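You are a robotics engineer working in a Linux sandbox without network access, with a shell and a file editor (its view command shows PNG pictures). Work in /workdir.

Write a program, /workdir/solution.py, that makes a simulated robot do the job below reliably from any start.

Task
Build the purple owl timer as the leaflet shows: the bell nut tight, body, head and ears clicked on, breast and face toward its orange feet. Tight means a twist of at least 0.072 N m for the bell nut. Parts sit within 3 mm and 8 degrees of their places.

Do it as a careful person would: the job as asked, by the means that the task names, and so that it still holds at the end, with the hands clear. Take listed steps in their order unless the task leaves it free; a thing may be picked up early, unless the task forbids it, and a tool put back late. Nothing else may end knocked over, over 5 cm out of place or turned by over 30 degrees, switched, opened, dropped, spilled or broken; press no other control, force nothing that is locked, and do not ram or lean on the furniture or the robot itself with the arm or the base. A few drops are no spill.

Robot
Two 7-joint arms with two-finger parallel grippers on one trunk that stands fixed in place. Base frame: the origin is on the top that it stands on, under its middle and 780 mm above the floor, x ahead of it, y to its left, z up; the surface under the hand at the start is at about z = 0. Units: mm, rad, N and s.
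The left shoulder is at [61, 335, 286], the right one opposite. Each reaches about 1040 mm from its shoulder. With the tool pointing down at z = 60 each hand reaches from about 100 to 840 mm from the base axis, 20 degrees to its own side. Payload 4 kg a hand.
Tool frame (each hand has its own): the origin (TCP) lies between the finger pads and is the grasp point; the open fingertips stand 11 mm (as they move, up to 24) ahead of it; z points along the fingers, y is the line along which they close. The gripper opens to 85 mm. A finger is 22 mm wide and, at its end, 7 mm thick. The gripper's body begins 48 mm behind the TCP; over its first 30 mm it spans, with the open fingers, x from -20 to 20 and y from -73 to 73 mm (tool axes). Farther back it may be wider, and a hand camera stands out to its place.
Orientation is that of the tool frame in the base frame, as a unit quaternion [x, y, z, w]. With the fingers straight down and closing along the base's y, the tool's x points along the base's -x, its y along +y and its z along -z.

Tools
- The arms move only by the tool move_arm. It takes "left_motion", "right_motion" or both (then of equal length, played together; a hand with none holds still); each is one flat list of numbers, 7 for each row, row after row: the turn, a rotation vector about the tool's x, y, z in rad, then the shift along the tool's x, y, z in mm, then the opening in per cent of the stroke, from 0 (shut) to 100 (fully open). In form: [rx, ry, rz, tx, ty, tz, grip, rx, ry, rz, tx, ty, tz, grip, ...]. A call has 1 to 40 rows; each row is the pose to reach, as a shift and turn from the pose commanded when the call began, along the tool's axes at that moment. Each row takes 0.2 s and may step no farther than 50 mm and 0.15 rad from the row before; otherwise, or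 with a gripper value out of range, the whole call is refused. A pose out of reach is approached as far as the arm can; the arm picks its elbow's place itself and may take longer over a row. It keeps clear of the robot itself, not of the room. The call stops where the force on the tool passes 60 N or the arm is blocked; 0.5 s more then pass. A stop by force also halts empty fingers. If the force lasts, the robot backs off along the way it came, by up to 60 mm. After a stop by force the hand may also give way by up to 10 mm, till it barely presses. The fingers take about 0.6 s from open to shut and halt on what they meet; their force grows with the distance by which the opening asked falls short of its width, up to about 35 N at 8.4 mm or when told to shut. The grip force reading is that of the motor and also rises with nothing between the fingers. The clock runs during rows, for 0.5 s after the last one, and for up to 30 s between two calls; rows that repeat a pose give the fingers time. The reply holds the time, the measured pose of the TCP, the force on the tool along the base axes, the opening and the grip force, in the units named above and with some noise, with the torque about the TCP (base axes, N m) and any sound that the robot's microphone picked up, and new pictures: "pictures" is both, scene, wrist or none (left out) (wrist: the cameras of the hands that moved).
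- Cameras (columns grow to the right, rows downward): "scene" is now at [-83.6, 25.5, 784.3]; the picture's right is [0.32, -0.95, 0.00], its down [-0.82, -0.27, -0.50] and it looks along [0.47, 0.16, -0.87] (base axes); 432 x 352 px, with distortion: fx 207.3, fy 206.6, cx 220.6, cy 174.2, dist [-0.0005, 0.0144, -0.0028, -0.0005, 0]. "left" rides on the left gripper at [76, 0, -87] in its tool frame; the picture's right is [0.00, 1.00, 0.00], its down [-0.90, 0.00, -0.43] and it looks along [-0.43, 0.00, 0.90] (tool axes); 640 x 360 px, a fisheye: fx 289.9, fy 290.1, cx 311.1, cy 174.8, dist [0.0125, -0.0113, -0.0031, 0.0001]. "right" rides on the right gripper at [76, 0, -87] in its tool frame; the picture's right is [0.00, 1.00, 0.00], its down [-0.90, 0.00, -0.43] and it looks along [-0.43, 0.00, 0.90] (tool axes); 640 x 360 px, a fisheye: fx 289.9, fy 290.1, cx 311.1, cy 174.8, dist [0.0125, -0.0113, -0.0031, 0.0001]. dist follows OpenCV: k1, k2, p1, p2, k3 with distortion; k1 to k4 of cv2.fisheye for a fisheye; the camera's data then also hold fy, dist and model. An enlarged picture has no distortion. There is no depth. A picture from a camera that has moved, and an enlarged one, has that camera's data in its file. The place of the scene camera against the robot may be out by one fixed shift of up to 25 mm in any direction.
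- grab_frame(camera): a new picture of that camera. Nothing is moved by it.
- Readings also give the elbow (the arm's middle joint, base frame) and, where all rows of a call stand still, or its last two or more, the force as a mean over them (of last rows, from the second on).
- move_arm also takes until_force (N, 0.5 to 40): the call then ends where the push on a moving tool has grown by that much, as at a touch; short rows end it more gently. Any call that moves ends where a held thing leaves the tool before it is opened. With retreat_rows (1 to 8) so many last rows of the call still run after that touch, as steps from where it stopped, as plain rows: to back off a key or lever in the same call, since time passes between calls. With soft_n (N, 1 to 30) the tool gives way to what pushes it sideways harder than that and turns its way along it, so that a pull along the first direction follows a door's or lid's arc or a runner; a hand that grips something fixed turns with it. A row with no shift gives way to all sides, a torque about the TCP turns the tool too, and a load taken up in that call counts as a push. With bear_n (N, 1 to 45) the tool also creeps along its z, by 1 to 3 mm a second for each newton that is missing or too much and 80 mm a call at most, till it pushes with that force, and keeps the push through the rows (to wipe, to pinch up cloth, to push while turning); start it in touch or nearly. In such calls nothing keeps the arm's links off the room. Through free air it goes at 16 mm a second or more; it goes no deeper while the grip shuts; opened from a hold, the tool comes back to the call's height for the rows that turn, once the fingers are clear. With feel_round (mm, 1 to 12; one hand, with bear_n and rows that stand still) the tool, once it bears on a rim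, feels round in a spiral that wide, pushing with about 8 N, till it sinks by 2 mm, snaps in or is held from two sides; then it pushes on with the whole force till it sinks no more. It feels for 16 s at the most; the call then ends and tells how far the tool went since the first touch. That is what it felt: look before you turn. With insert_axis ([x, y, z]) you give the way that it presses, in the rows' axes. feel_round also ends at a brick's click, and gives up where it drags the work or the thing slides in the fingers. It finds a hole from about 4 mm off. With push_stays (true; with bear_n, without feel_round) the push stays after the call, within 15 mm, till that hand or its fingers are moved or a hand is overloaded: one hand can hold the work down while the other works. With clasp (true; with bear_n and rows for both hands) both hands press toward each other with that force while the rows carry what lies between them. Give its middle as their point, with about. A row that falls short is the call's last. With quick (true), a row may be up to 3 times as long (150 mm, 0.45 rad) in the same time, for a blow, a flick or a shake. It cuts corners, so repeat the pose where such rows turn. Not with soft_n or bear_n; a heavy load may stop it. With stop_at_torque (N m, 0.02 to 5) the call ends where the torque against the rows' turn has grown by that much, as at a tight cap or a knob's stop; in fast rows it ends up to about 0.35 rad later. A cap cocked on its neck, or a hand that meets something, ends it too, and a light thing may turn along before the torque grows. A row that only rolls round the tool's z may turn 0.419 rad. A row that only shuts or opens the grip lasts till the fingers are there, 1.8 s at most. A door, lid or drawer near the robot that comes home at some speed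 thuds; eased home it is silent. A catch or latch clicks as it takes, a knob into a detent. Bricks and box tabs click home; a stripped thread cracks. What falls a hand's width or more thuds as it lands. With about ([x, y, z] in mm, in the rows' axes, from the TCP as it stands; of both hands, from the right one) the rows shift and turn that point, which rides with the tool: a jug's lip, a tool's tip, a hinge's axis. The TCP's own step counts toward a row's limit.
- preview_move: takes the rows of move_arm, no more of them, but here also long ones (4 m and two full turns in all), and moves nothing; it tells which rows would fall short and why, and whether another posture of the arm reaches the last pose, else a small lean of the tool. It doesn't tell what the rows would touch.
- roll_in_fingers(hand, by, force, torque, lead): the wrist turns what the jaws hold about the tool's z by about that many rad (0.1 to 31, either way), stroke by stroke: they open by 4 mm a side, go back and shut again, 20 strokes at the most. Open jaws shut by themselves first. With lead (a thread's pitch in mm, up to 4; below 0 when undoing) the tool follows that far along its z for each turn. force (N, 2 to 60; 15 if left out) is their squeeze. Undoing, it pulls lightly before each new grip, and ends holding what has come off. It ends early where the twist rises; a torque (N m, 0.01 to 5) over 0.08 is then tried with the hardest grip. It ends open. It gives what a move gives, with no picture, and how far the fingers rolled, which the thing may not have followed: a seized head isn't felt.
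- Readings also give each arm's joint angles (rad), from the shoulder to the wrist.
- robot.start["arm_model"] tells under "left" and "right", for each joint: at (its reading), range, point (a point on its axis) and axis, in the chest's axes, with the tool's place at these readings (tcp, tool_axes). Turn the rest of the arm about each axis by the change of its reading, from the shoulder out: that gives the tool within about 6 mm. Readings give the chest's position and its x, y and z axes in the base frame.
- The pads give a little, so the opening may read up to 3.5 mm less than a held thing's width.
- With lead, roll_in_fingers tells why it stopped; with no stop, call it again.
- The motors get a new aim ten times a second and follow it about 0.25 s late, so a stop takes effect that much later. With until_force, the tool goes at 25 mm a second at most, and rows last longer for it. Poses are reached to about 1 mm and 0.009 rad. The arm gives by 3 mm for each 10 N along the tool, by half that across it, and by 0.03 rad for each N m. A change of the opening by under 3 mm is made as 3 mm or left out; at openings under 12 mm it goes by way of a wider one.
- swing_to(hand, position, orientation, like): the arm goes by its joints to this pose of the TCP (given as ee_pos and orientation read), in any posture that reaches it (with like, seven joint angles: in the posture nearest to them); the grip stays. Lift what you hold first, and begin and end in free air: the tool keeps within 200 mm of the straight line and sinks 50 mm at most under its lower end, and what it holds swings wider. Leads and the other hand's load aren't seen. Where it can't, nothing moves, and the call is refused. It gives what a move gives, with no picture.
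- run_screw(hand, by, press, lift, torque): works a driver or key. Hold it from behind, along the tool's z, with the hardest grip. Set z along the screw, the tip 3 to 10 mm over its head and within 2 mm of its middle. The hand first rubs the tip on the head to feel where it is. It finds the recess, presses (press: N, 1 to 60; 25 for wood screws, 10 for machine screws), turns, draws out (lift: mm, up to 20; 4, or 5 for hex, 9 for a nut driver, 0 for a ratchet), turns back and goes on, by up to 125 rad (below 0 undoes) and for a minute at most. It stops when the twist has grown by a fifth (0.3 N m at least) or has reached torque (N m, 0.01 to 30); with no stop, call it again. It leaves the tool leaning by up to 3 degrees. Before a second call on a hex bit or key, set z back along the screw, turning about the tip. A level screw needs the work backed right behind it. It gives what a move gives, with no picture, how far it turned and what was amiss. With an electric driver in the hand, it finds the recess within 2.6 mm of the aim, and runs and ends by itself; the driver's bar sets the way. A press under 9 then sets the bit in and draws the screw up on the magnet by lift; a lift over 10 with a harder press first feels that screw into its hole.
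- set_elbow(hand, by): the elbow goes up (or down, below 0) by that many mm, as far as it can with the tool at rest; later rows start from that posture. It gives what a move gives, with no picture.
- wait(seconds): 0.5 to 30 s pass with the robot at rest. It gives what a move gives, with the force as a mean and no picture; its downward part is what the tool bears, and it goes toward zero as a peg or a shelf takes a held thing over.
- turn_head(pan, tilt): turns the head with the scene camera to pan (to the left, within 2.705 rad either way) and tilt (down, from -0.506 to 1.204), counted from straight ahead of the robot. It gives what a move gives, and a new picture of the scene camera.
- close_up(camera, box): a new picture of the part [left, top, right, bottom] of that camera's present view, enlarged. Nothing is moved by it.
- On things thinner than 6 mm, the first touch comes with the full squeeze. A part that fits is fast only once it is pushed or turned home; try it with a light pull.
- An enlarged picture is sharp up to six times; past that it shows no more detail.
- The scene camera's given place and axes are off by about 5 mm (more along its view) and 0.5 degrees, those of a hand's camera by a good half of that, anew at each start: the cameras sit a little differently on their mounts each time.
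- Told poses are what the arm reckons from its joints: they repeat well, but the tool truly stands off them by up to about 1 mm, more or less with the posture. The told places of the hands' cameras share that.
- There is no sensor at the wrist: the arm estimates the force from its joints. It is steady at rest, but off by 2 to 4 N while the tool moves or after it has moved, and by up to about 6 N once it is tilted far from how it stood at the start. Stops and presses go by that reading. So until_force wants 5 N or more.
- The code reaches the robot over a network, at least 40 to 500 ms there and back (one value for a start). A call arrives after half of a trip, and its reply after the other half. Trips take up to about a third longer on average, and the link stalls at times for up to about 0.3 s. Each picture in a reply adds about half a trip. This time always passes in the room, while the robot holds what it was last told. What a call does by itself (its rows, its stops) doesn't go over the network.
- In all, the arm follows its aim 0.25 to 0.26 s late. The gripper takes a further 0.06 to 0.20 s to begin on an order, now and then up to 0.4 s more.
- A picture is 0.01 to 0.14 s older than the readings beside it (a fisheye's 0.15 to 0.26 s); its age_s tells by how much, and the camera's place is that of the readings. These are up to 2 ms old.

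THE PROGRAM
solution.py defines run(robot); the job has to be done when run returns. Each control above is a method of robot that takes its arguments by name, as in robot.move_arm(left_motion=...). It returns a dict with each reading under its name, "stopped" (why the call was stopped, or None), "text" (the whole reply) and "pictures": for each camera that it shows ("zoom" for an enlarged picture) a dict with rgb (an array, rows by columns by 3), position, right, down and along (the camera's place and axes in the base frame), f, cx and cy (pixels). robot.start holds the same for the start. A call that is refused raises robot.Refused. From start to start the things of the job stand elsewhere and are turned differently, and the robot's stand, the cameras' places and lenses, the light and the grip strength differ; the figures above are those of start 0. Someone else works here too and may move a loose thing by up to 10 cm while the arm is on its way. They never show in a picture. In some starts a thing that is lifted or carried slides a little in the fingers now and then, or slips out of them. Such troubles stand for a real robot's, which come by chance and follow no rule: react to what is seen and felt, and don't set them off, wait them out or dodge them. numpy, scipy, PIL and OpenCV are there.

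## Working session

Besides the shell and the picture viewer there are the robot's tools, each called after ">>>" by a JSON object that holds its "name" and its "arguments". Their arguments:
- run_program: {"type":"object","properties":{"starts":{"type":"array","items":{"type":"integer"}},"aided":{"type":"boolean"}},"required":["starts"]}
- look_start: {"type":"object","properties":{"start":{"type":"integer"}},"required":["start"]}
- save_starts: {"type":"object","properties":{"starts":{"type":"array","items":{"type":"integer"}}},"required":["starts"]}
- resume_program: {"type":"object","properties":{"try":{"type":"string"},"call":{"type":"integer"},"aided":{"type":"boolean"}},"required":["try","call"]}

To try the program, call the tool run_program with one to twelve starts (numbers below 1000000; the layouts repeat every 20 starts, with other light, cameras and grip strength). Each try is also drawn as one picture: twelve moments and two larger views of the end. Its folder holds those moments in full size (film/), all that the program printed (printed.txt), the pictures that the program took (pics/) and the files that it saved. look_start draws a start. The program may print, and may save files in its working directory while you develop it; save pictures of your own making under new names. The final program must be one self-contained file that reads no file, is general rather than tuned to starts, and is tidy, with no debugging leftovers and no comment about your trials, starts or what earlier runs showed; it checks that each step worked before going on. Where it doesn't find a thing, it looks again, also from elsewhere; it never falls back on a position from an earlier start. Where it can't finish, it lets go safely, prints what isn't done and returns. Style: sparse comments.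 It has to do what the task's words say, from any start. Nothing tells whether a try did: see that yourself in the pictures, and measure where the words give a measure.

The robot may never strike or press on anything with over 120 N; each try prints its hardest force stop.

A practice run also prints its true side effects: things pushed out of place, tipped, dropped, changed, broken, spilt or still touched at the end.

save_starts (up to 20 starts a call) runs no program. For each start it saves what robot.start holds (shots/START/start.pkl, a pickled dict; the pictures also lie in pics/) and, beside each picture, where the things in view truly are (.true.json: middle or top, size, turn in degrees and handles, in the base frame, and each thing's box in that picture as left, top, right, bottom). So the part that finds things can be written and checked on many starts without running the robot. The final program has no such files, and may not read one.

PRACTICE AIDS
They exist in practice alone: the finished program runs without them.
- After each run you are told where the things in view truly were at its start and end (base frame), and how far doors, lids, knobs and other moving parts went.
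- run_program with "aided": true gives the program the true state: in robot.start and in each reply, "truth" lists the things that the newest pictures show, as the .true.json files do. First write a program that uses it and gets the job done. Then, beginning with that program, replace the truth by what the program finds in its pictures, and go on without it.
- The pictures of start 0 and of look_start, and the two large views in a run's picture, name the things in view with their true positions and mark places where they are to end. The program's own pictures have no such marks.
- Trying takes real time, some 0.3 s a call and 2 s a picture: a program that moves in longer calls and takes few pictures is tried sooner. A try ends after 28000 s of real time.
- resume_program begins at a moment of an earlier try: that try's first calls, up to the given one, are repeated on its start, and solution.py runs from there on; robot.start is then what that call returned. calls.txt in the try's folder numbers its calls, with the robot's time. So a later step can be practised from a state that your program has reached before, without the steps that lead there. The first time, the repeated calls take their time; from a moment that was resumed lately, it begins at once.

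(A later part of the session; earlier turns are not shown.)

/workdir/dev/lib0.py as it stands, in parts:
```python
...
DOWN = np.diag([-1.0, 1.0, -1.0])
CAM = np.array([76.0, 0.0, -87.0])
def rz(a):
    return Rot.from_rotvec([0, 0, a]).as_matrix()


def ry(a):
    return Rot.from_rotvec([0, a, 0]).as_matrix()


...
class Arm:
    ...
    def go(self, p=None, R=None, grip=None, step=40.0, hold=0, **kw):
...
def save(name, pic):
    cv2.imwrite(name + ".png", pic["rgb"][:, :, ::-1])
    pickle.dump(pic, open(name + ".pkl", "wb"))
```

>>> {"name": "run_program", "arguments": {"starts": [0], "aided": true}}

```text
start 0: the program ran to its end; ended at 8 s after 10 calls; force stops 0; side effects: none; picture: runs/003_start0/film.png
truly, at the start (base frame, mm): gold gear middle [195.0, 222.0, 43.0], turned -90.0 degrees; white gear middle [195.0, 277.0, 43.0], turned -90.0 degrees; red gear middle [195.0, 332.0, 43.0], turned -90.0 degrees; spring barrel middle [205.0, 12.0, 43.0], turned -90.0 degrees; gear bridge middle [215.0, -73.0, 42.0], turned -90.0 degrees; timer bell middle [275.0, 247.0, 41.0], turned -90.0 degrees; owl wing middle [385.0, -93.0, 59.0], turned -90.0 degrees; owl wing middle [385.0, -33.0, 59.0], turned -90.0 degrees; bell nut middle [275.0, 327.0, 42.0], turned -90.0 degrees; owl body middle [375.0, 297.0, 66.0], turned -90.0 degrees; owl head middle [376.0, 176.0, 58.0], turned -90.0 degrees; ear tuft middle [305.0, -43.0, 46.0], turned -90.0 degrees; ear tuft middle [305.0, -95.0, 46.0], turned -90.0 degrees; salt spout flap middle [471.0, -221.0, 137.0], turned to -0.0 degrees (shut 0.0, open 55.0); timer base middle [339.0, 62.0, 66.0], turned -90.0 degrees; salt canister middle [486.0, -218.0, 68.0], turned -43.0 degrees
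truly, at the end (base frame, mm): gold gear middle [195.0, 222.0, 43.0], turned -90.0 degrees; white gear middle [195.0, 277.0, 43.0], turned -90.0 degrees; red gear middle [195.0, 332.0, 43.0], turned -90.0 degrees; spring barrel middle [205.0, 12.0, 43.0], turned -90.0 degrees; gear bridge middle [215.0, -73.0, 42.0], turned -90.0 degrees; timer bell middle [275.0, 247.0, 41.0], turned -90.0 degrees; owl wing middle [385.0, -93.0, 59.0], turned -90.0 degrees; owl wing middle [385.0, -33.0, 59.0], turned -90.0 degrees; bell nut middle [275.0, 327.0, 42.0], turned -90.0 degrees; owl body middle [375.0, 297.0, 66.0], turned -90.0 degrees; owl head middle [376.0, 176.0, 58.0], turned -90.0 degrees; ear tuft middle [305.0, -43.0, 46.0], turned -90.0 degrees; ear tuft middle [305.0, -95.0, 46.0], turned -90.0 degrees; owl leaflet middle [557.0, 119.0, 133.0], turned -87.0 degrees; timer base middle [339.0, 62.0, 66.0], turned -90.0 degrees; maple block middle [295.0, 122.0, 23.0], turned -90.0 degrees
truly, parts that move: salt spout flap turns from 0 (shut) to 55 (open) degrees: -0 at the start, -0 to -0 on the way, -0 at the end
t: 4.0
left_ee_pos: [400.7, 520.0, 330.3]
left_orientation: [0.0, 1.0, 0.0, 0.0]
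left_ft_force: [0.5, -1.0, 0.8]
left_wrist_torque: [0.21, 0.06, 0.13]
left_width: 85.1
left_gripper_force: 0.1
left_joint angles: [0.052, 0.216, 0.712, 1.585, -0.143, 1.393, -2.468]
left_elbow: [154.2, 332.0, 696.1]
right_ee_pos: [399.4, 130.3, 299.6]
right_orientation: [0.0, 0.985, 0.001, -0.174]
right_ft_force: [0.9, -1.9, 0.7]
right_wrist_torque: [0.08, -0.14, -0.14]
right_width: 85.1
right_gripper_force: 0.0
right_joint angles: [0.784, 0.899, -0.063, 0.539, -0.222, 1.936, 2.257]
right_elbow: [297.1, -101.8, 547.9]
right joints allow a turn about the tool's z of: [5.411, -0.873]
chest position: [-0.0, 0.0, 285.9]
chest axes: [[1.0, 0.0001, 0.0], [-0.0001, 1.0, 0.0], [0.0, 0.0, 1.0]]
head pan, tilt: [0.323, 1.052]
3.12 times; it has an f, cx and cy of its own {'position': array([357.2, 129.9, 408.7]), 'right': array([0.001 , 1.    , 0.0024]), 'down': array([ 0.9955, -0.0012,  0.0946]), 'along': array([ 0.0946,  0.0024, -0.9955]), 'f': 905.9, 'cx': 737.8, 'cy': 673.9, 'age_s': 0.243} (640, 640, 3)
t: 7.3
left_ee_pos: [400.7, 519.9, 330.2]
left_orientation: [0.0, 1.0, 0.0, 0.0]
left_ft_force: [0.7, -0.9, 0.7]
left_wrist_torque: [0.23, 0.08, 0.11]
left_width: 85.1
left_gripper_force: 0.2
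left_joint angles: [0.051, 0.216, 0.712, 1.585, -0.143, 1.395, -2.468]
left_elbow: [155.0, 331.9, 696.1]
right_ee_pos: [400.2, 130.1, 299.8]
right_orientation: [0.0, 0.985, -0.002, 0.174]
right_ft_force: [0.2, 2.0, 0.6]
right_wrist_torque: [-0.54, -0.11, 0.16]
right_width: 85.1
right_gripper_force: 0.1
right_joint angles: [1.183, 0.518, 0.148, 1.248, 0.248, 1.218, 2.012]
right_elbow: [143.9, -138.0, 651.1]
right joints allow a turn about the tool's z of: [5.934, -1.222]
chest position: [-0.0, 0.0, 285.9]
chest axes: [[1.0, 0.0, 0.0], [0.0, 1.0, 0.0], [0.0, 0.0, 1.0]]
head pan, tilt: [0.323, 1.052]
3.50 times; it has an f, cx and cy of its own {'position': array([-83.7,  25.5, 784.3]), 'right': array([ 0.3167, -0.9485,  0.    ]), 'down': array([-0.8236, -0.275 , -0.496 ]), 'along': array([ 0.4704,  0.1571, -0.8683]), 'f': 725.8, 'cx': 130.4, 'cy': 381.5, 'age_s': 0.091} (349, 432, 3)
```

```bash
cd /workdir; find runs/003_start0 -type f | head -50; cat runs/003_start0/calls.txt | cut -c1-200; ls
```

```text
runs/003_start0/film/04_5s.png
runs/003_start0/film/05_5s.png
runs/003_start0/film/03_5s.png
runs/003_start0/film/10_8s.png
runs/003_start0/film/01_0s.png
runs/003_start0/film/08_5s.png
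runs/003_start0/film/09_8s.png
runs/003_start0/film/02_0s.png
runs/003_start0/film/07_5s.png
runs/003_start0/film/00_0s.png
runs/003_start0/film/06_5s.png
runs/003_start0/film/11_8s.png
runs/003_start0/calls.txt
runs/003_start0/leaf.png
runs/003_start0/solution.py
runs/003_start0/printed.txt
runs/003_start0/pics/011_zoom.png
runs/003_start0/pics/007_zoom.json
runs/003_start0/pics/004_zoom.png
runs/003_start0/pics/000_scene.png
runs/003_start0/pics/010_right.json
runs/003_start0/pics/003_zoom.json
runs/003_start0/pics/005_zoom.png
runs/003_start0/pics/000_left.json
runs/003_start0/pics/000_left.png
runs/003_start0/pics/000_scene.json
runs/003_start0/pics/011_zoom.json
runs/003_start0/pics/007_zoom.png
runs/003_start0/pics/009_zoom.png
runs/003_start0/pics/000_right.png
runs/003_start0/pics/002_right.png
runs/003_start0/pics/002_right.json
runs/003_start0/pics/006_zoom.json
runs/003_start0/pics/006_zoom.png
runs/003_start0/pics/004_zoom.json
runs/003_start0/pics/003_zoom.png
runs/003_start0/pics/009_zoom.json
runs/003_start0/pics/005_zoom.json
runs/003_start0/pics/010_right.png
runs/003_start0/pics/000_right.json
runs/003_start0/leaf.pkl
runs/003_start0/film.png
1 2.2 s move_arm
2 4.0 s move_arm
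3 4.3 s close_up
4 4.5 s close_up
5 4.7 s close_up
6 4.9 s close_up
7 5.1 s close_up
8 5.3 s close_up
9 7.3 s move_arm
10 7.5 s close_up
dev
pics
runs
shots
solution.py
start0
tab.py
```

View /workdir/runs/003_start0/film.png

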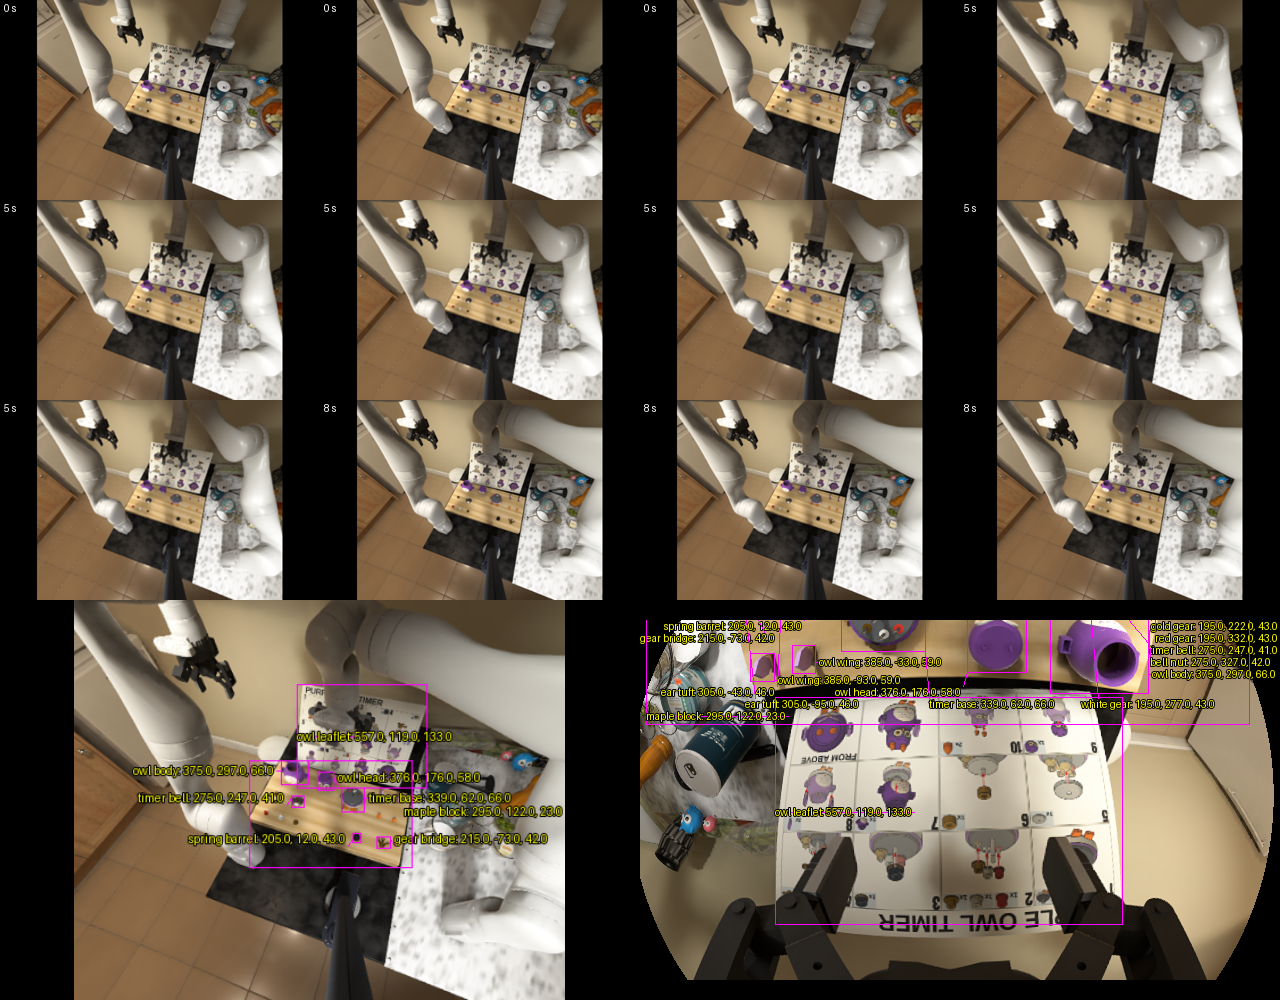

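```bash
cd /workdir; cat dev/lib0.py > solution.py; cat >> solution.py <<'E'

def run(robot):
    L, R = Arm(robot, "left"), Arm(robot, "right")
    L.go([400, 520, 330])
    r = R.go([400, 120, 330], DOWN @ ry(-0.65), pictures="wrist")
    save("leaf", r["pictures"]["right"])
    k = 0
    for top in (0, 110):
        for left in (140, 250, 360):
            z = robot.close_up(camera="right", box=[left, top, left + 130, top + 130])
            save("z%d" % k, z["pictures"]["zoom"])
            k += 1
E
```

```text
(no output)
```

>>> {"name": "run_program", "arguments": {"starts": [0]}}

```text
start 0: the program ran to its end; ended at 6 s after 8 calls; force stops 0; side effects: none; picture: runs/004_start0/film.png
truly, at the start (base frame, mm): gold gear middle [195.0, 222.0, 43.0], turned -90.0 degrees; white gear middle [195.0, 277.0, 43.0], turned -90.0 degrees; red gear middle [195.0, 332.0, 43.0], turned -90.0 degrees; spring barrel middle [205.0, 12.0, 43.0], turned -90.0 degrees; gear bridge middle [215.0, -73.0, 42.0], turned -90.0 degrees; timer bell middle [275.0, 247.0, 41.0], turned -90.0 degrees; owl wing middle [385.0, -93.0, 59.0], turned -90.0 degrees; owl wing middle [385.0, -33.0, 59.0], turned -90.0 degrees; bell nut middle [275.0, 327.0, 42.0], turned -90.0 degrees; owl body middle [375.0, 297.0, 66.0], turned -90.0 degrees; owl head middle [376.0, 176.0, 58.0], turned -90.0 degrees; ear tuft middle [305.0, -43.0, 46.0], turned -90.0 degrees; ear tuft middle [305.0, -95.0, 46.0], turned -90.0 degrees; salt spout flap middle [471.0, -221.0, 137.0], turned to -0.0 degrees (shut 0.0, open 55.0); timer base middle [339.0, 62.0, 66.0], turned -90.0 degrees; salt canister middle [486.0, -218.0, 68.0], turned -43.0 degrees
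truly, at the end (base frame, mm): gold gear middle [195.0, 222.0, 43.0], turned -90.0 degrees; white gear middle [195.0, 277.0, 43.0], turned -90.0 degrees; red gear middle [195.0, 332.0, 43.0], turned -90.0 degrees; spring barrel middle [205.0, 12.0, 43.0], turned -90.0 degrees; gear bridge middle [215.0, -73.0, 42.0], turned -90.0 degrees; timer bell middle [275.0, 247.0, 41.0], turned -90.0 degrees; owl wing middle [385.0, -93.0, 59.0], turned -90.0 degrees; owl wing middle [385.0, -33.0, 59.0], turned -90.0 degrees; bell nut middle [275.0, 327.0, 42.0], turned -90.0 degrees; owl body middle [375.0, 297.0, 66.0], turned -90.0 degrees; owl head middle [376.0, 176.0, 58.0], turned -90.0 degrees; ear tuft middle [305.0, -43.0, 46.0], turned -90.0 degrees; ear tuft middle [305.0, -95.0, 46.0], turned -90.0 degrees; owl leaflet middle [557.0, 119.0, 133.0], turned -87.0 degrees; timer base middle [339.0, 62.0, 66.0], turned -90.0 degrees; maple block middle [295.0, 122.0, 23.0], turned -90.0 degrees
truly, parts that move: salt spout flap turns from 0 (shut) to 55 (open) degrees: -0 at the start, -0 to -0 on the way, -0 at the end
```

```bash
cd /workdir; python3 -c "
from PIL import Image
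W=Image.new('RGB',(640*3,640*2))
for k in range(6): W.paste(Image.open(f'runs/004_start0/z{k}.png'),(640*(k%3),640*(k//3)))
W.rotate(180).save('pics/leaf.png')
"
```

```text
(no output)
```

View /workdir/pics/leaf.png

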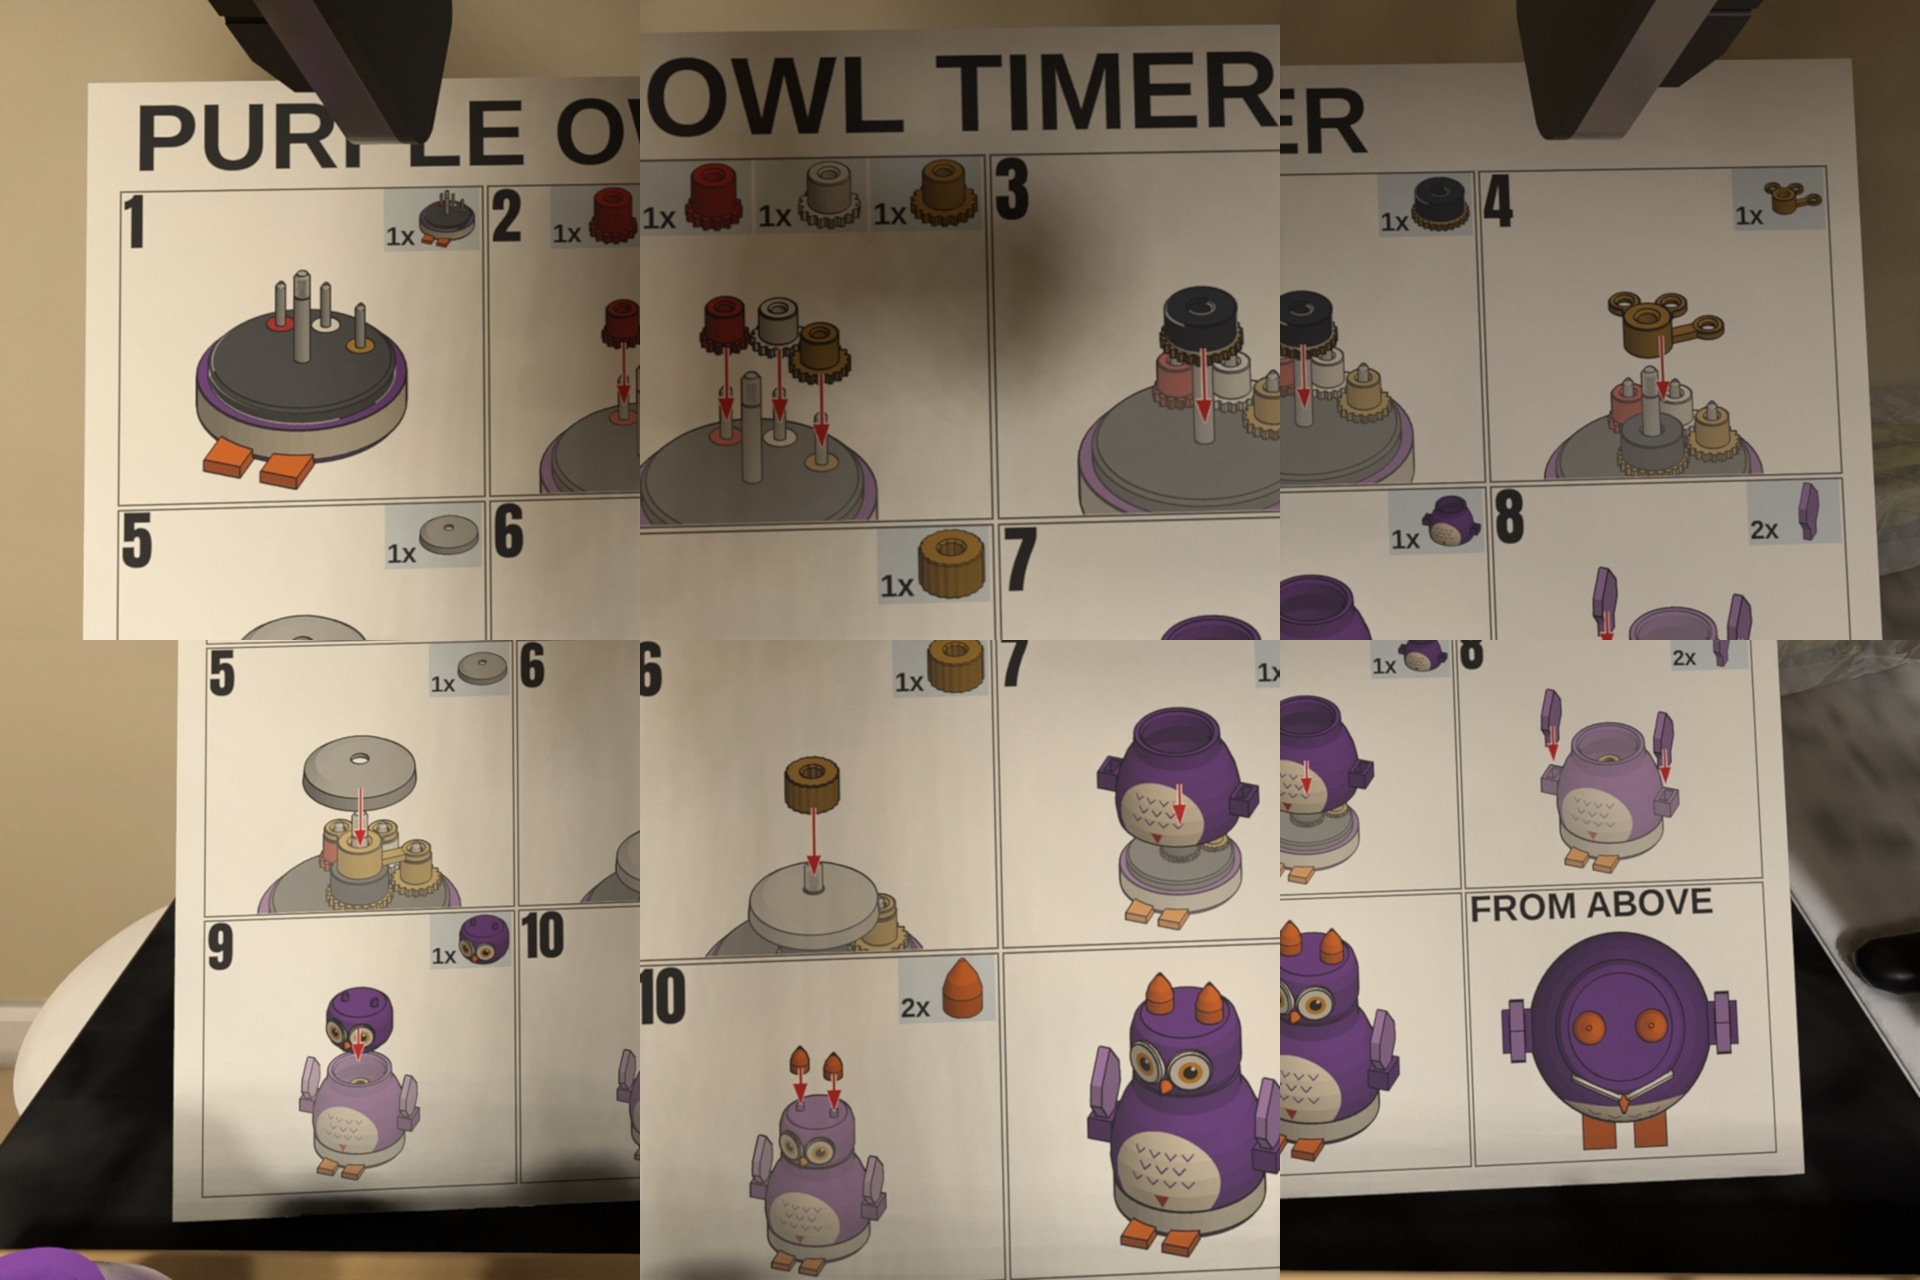

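```bash
cd /workdir; cat >> dev/lib0.py <<'E'


def project(pic, P):
    P = np.atleast_2d(P) - pic["position"]
    x, y, z = P @ pic["right"], P @ pic["down"], P @ pic["along"]
    if pic.get("model") == "fisheye":
        r = np.hypot(x, y) + 1e-9
        t = np.arctan2(r, z)
        k = pic["dist"]
        td = t * (1 + k[0] * t**2 + k[1] * t**4 + k[2] * t**6 + k[3] * t**8)
        return np.stack([pic["cx"] + pic["f"] * td * x / r, pic["cy"] + pic["fy"] * td * y / r], -1)
    return np.stack([pic["cx"] + pic["f"] * x / z, pic["cy"] + pic["f"] * y / z], -1)


def view_pose(P, yaw, lean, dist):
    R = rz(yaw) @ DOWN @ ry(np.radians(25.4) - lean)
    look = R @ np.array([-0.43, 0, 0.903])
    cam = np.asarray(P, float) - dist * look
    return cam - R @ CAM, R


def zoom(robot, side, half):
    return robot.close_up(camera=side, box=[311 - half, 175 - half, 311 + half, 175 + half])["pictures"]["zoom"]
E
cat dev/lib0.py > solution.py; cat >> solution.py <<'E'

def run(robot):
    L, R = Arm(robot, "left"), Arm(robot, "right")
    L.go([400, 520, 330])
    R.go([300, 0, 250], grip=100)
    def shot(A, name, P, yaw, lean, dist, half):
        p, Q = view_pose(P, np.radians(yaw), np.radians(lean), dist)
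        A.go(p, Q, hold=1)
        z = zoom(robot, A.side, half)
        z["tcp"], z["R"] = A.pos, A.rot
        print(name, p.round(), A.pos, A.last[A.side + "_joint angles"])
        save(name, z)
    for name, P, d, h in [("base", [345, 62, 70], 190, 85), ("wing", [385, -33, 59], 170, 54), ("ear", [305, -43, 46], 160, 54), ("bridge", [215, -73, 42], 160, 54), ("barrel", [205, 12, 43], 160, 54)]:
        shot(R, name + "_a", P, 0, 0, d, h)
        shot(R, name + "_b", P, 0, 40, d, h)
    R.go([300, 0, 250], DOWN)
    for name, P, d, h in [("gold", [195, 222, 43], 160, 54), ("white", [195, 277, 43], 160, 54), ("red", [195, 332, 43], 160, 54), ("bell", [275, 247, 41], 160, 54), ("nut", [275, 327, 42], 160, 54), ("head", [376, 176, 58], 180, 70)]:
        shot(R, name + "_b", P, 60, 40, d, h)
    R.go([300, 0, 250], DOWN)
    R.go([300, -150, 300], DOWN)
    L.go([400, 330, 250], rz(-np.pi / 2) @ DOWN)
    for name, P, d, h in [("body", [375, 297, 66], 200, 90), ("head", [376, 176, 58], 190, 70), ("base", [345, 62, 70], 190, 85)]:
        shot(L, name + "_c", P, -90, 0, d, h)
        shot(L, name + "_d", P, -90, 50, d, h)
E
```

```text
(no output)
```

>>> {"name": "run_program", "arguments": {"starts": [0], "aided": true}}

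```text
start 0: the program ran to its end; ended at 65 s after 50 calls; force stops 0; side effects: none; picture: runs/005_start0/film.png
truly, at the start (base frame, mm): gold gear middle [195.0, 222.0, 43.0], turned -90.0 degrees; white gear middle [195.0, 277.0, 43.0], turned -90.0 degrees; red gear middle [195.0, 332.0, 43.0], turned -90.0 degrees; spring barrel middle [205.0, 12.0, 43.0], turned -90.0 degrees; gear bridge middle [215.0, -73.0, 42.0], turned -90.0 degrees; timer bell middle [275.0, 247.0, 41.0], turned -90.0 degrees; owl wing middle [385.0, -93.0, 59.0], turned -90.0 degrees; owl wing middle [385.0, -33.0, 59.0], turned -90.0 degrees; bell nut middle [275.0, 327.0, 42.0], turned -90.0 degrees; owl body middle [375.0, 297.0, 66.0], turned -90.0 degrees; owl head middle [376.0, 176.0, 58.0], turned -90.0 degrees; ear tuft middle [305.0, -43.0, 46.0], turned -90.0 degrees; ear tuft middle [305.0, -95.0, 46.0], turned -90.0 degrees; salt spout flap middle [471.0, -221.0, 137.0], turned to -0.0 degrees (shut 0.0, open 55.0); timer base middle [339.0, 62.0, 66.0], turned -90.0 degrees; salt canister middle [486.0, -218.0, 68.0], turned -43.0 degrees
truly, at the end (base frame, mm): gold gear middle [195.0, 222.0, 43.0], turned -90.0 degrees; white gear middle [195.0, 277.0, 43.0], turned -90.0 degrees; red gear middle [195.0, 332.0, 43.0], turned -90.0 degrees; spring barrel middle [205.0, 12.0, 43.0], turned -90.0 degrees; gear bridge middle [215.0, -73.0, 42.0], turned -90.0 degrees; timer bell middle [275.0, 247.0, 41.0], turned -90.0 degrees; owl wing middle [385.0, -93.0, 59.0], turned -90.0 degrees; owl wing middle [385.0, -33.0, 59.0], turned -90.0 degrees; bell nut middle [275.0, 327.0, 42.0], turned -90.0 degrees; owl body middle [375.0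, 297.0, 66.0], turned -90.0 degrees; owl head middle [376.0, 176.0, 58.0], turned -90.0 degrees; ear tuft middle [305.0, -43.0, 46.0], turned -90.0 degrees; ear tuft middle [305.0, -95.0, 46.0], turned -90.0 degrees; timer base middle [339.0, 62.0, 66.0], turned -90.0 degrees; maple block middle [295.0, 122.0, 23.0], turned -90.0 degrees; owl leaflet middle [557.0, 119.0, 133.0], turned -87.0 degrees
truly, parts that move: salt spout flap turns from 0 (shut) to 55 (open) degrees: -0 at the start, -0 to -0 on the way, -0 at the end
base_a [376.  62. 149.] [375.9  62.  148.6] [0.672, 0.841, -0.089, 1.189, -0.229, 1.447, 2.47]
base_b [318.  62. 150.] [318.1  62.1 150.4] [1.262, 0.482, 0.176, 1.82, 0.216, 0.738, 1.88]
wing_a [416. -33. 118.] [416.4 -33.4 118.1] [0.508, 0.826, -0.061, 1.332, -0.19, 1.367, 2.655]
wing_b [371. -33. 124.] [370.9 -33.3 123.7] [1.065, 0.438, 0.222, 2.026, 0.194, 0.529, 2.11]
ear_a [336. -43.  95.] [336.2 -42.8  94.8] [0.55, 0.735, -0.093, 1.639, -0.218, 1.145, 2.637]
ear_b [297. -43. 103.] [297.3 -43.1 103.4] [1.269, 0.408, 0.271, 2.203, 0.271, 0.422, 1.878]
bridge_a [246. -73.  91.] [246.7 -73.1  90.6] [0.564, 0.611, -0.154, 1.957, -0.244, 0.939, 2.62]
bridge_b [207. -73.  99.] [207.2 -73.   99.7] [1.604, 0.333, 0.375, 2.393, 0.335, 0.377, 1.581]
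barrel_a [236.  12.  92.] [236.4  11.9  92.7] [0.735, 0.681, -0.147, 1.778, -0.286, 1.004, 2.475]
barrel_b [197.  12. 100.] [197.2  12.4 100.7] [1.606, 0.445, 0.276, 2.145, 0.265, 0.527, 1.552]
gold_b [191. 215. 100.] [191.  215.7  99.8] [1.354, 0.667, -0.04, 1.667, 0.204, 0.576, 2.648]
white_b [191. 270. 100.] [190.6 270.5  99.9] [1.375, 0.764, -0.04, 1.457, 0.187, 0.689, 2.655]
red_b [191. 325. 100.] [190.7 296.5  99.7] [1.381, 0.815, -0.051, 1.347, 0.188, 0.75, 2.653]
bell_b [271. 240.  98.] [270.9 211.1  98.6] [1.14, 0.705, -0.131, 1.604, 0.236, 0.597, 2.779]
nut_b [271. 320.  99.] [270.4 291.9  99.1] [1.194, 0.852, -0.148, 1.285, 0.246, 0.777, 2.754]
head_b [366. 158. 131.] [366.4 129.3 131.2] [0.649, 0.656, -0.506, 1.672, 0.492, 0.668, 2.805]
body_c [375. 266. 155.] [375.2 265.7 154.6] [0.897, 0.426, 0.454, 2.035, 0.264, 0.941, -2.21]
body_d [375. 345. 147.] [375.4 344.9 146.4] [-0.482, 0.379, -0.065, 2.11, -0.478, 0.894, -0.803]
head_c [376. 145. 137.] [376.3 144.5 137. ] [1.093, 0.597, 0.454, 1.801, 0.106, 1.079, -2.309]
head_d [376. 216. 133.] [375.6 216.4 133.1] [-0.194, 0.37, -0.178, 2.211, -0.609, 0.675, -1.044]
base_c [345.  31. 149.] [345.2  36.5 148.2] [1.271, 0.682, 0.487, 1.578, -0.023, 1.255, -2.391]
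base_d [345. 102. 145.] [345.8 107.8 141.5] [0.206, 0.321, -0.103, 2.264, -0.815, 0.569, -1.175]
```

```bash
cd /workdir; cat > dev/mont.py <<'E'
import sys
from PIL import Image, ImageDraw
out, cols, size = sys.argv[1], int(sys.argv[2]), int(sys.argv[3])
fs = sys.argv[4:]
ims=[Image.open(f).convert('RGB') for f in fs]
h=max(int(i.height*size/i.width) for i in ims)
W = Image.new('RGB', (size*cols, h*((len(fs)+cols-1)//cols)))
for k, (f,im) in enumerate(zip(fs,ims)):
    im = im.resize((size, int(im.height*size/im.width)), Image.LANCZOS)
    ImageDraw.Draw(im).text((3, 3), '/'.join(f.split('/')[-3:]).replace('runs/','').replace('pics/','')[:-4], fill='yellow')
    W.paste(im, (size*(k % cols), h*(k//cols)))
W.save(out)
E
d=runs/005_start0; python3 dev/mont.py pics/m1.png 3 640 $d/base_{a,b,c,d}.png $d/body_{c,d}.png;  python3 dev/mont.py pics/m2.png 4 480 $d/{wing,ear,bridge,barrel}_{a,b}.png $d/{gold,white}_b.png $d/head_{c,d}.png
```

```text
(no output)
```

View /workdir/pics/m1.png

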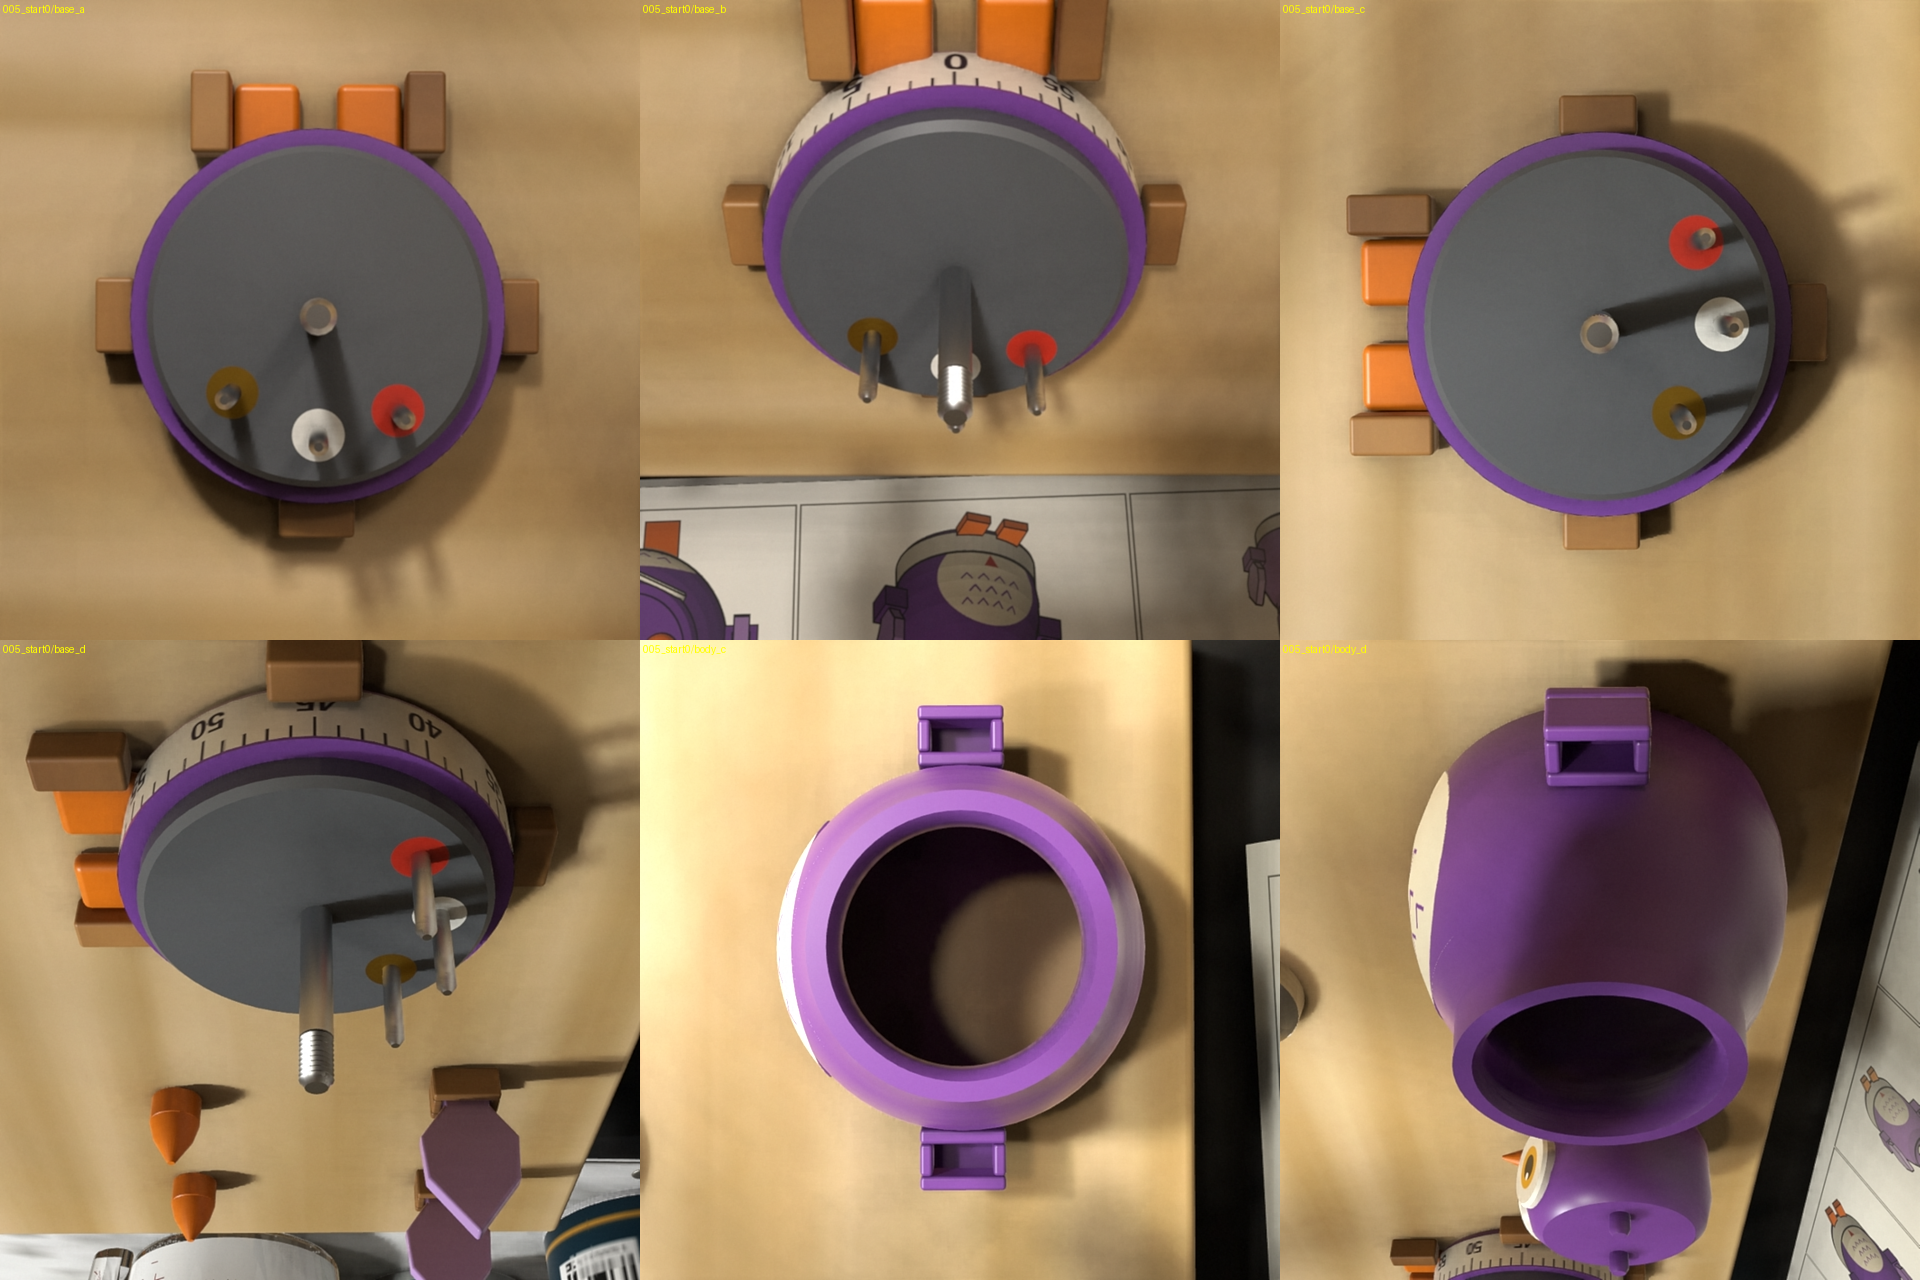

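View /workdir/pics/m2.png

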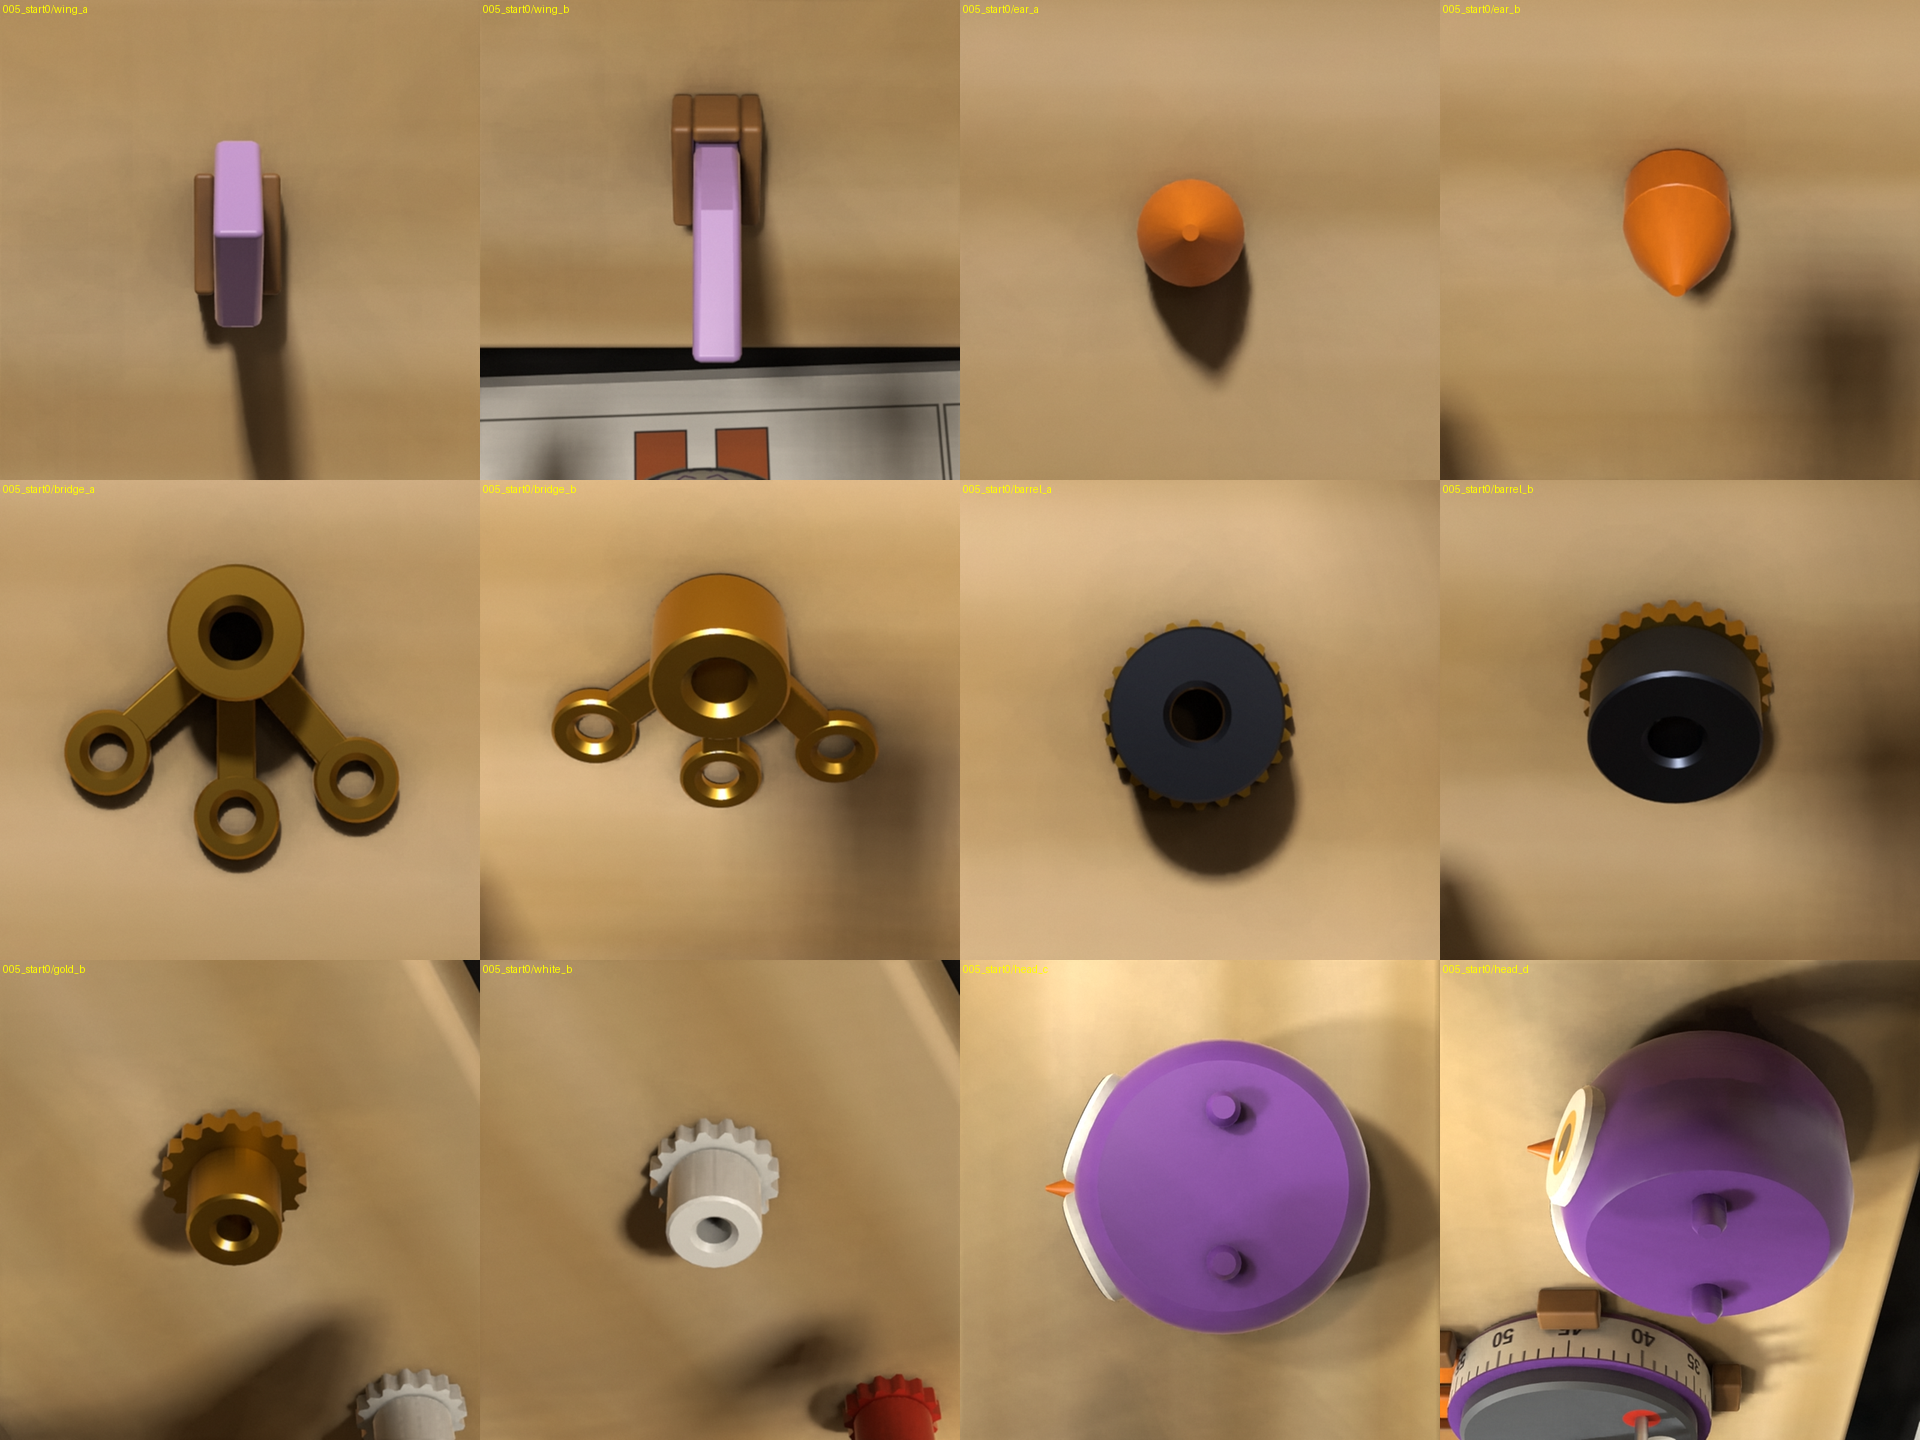

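```bash
cd /workdir; d=runs/005_start0; python3 dev/mont.py pics/m1.png 4 480 $d/{red,bell,nut,head}_b.png
```

```text
(no output)
```

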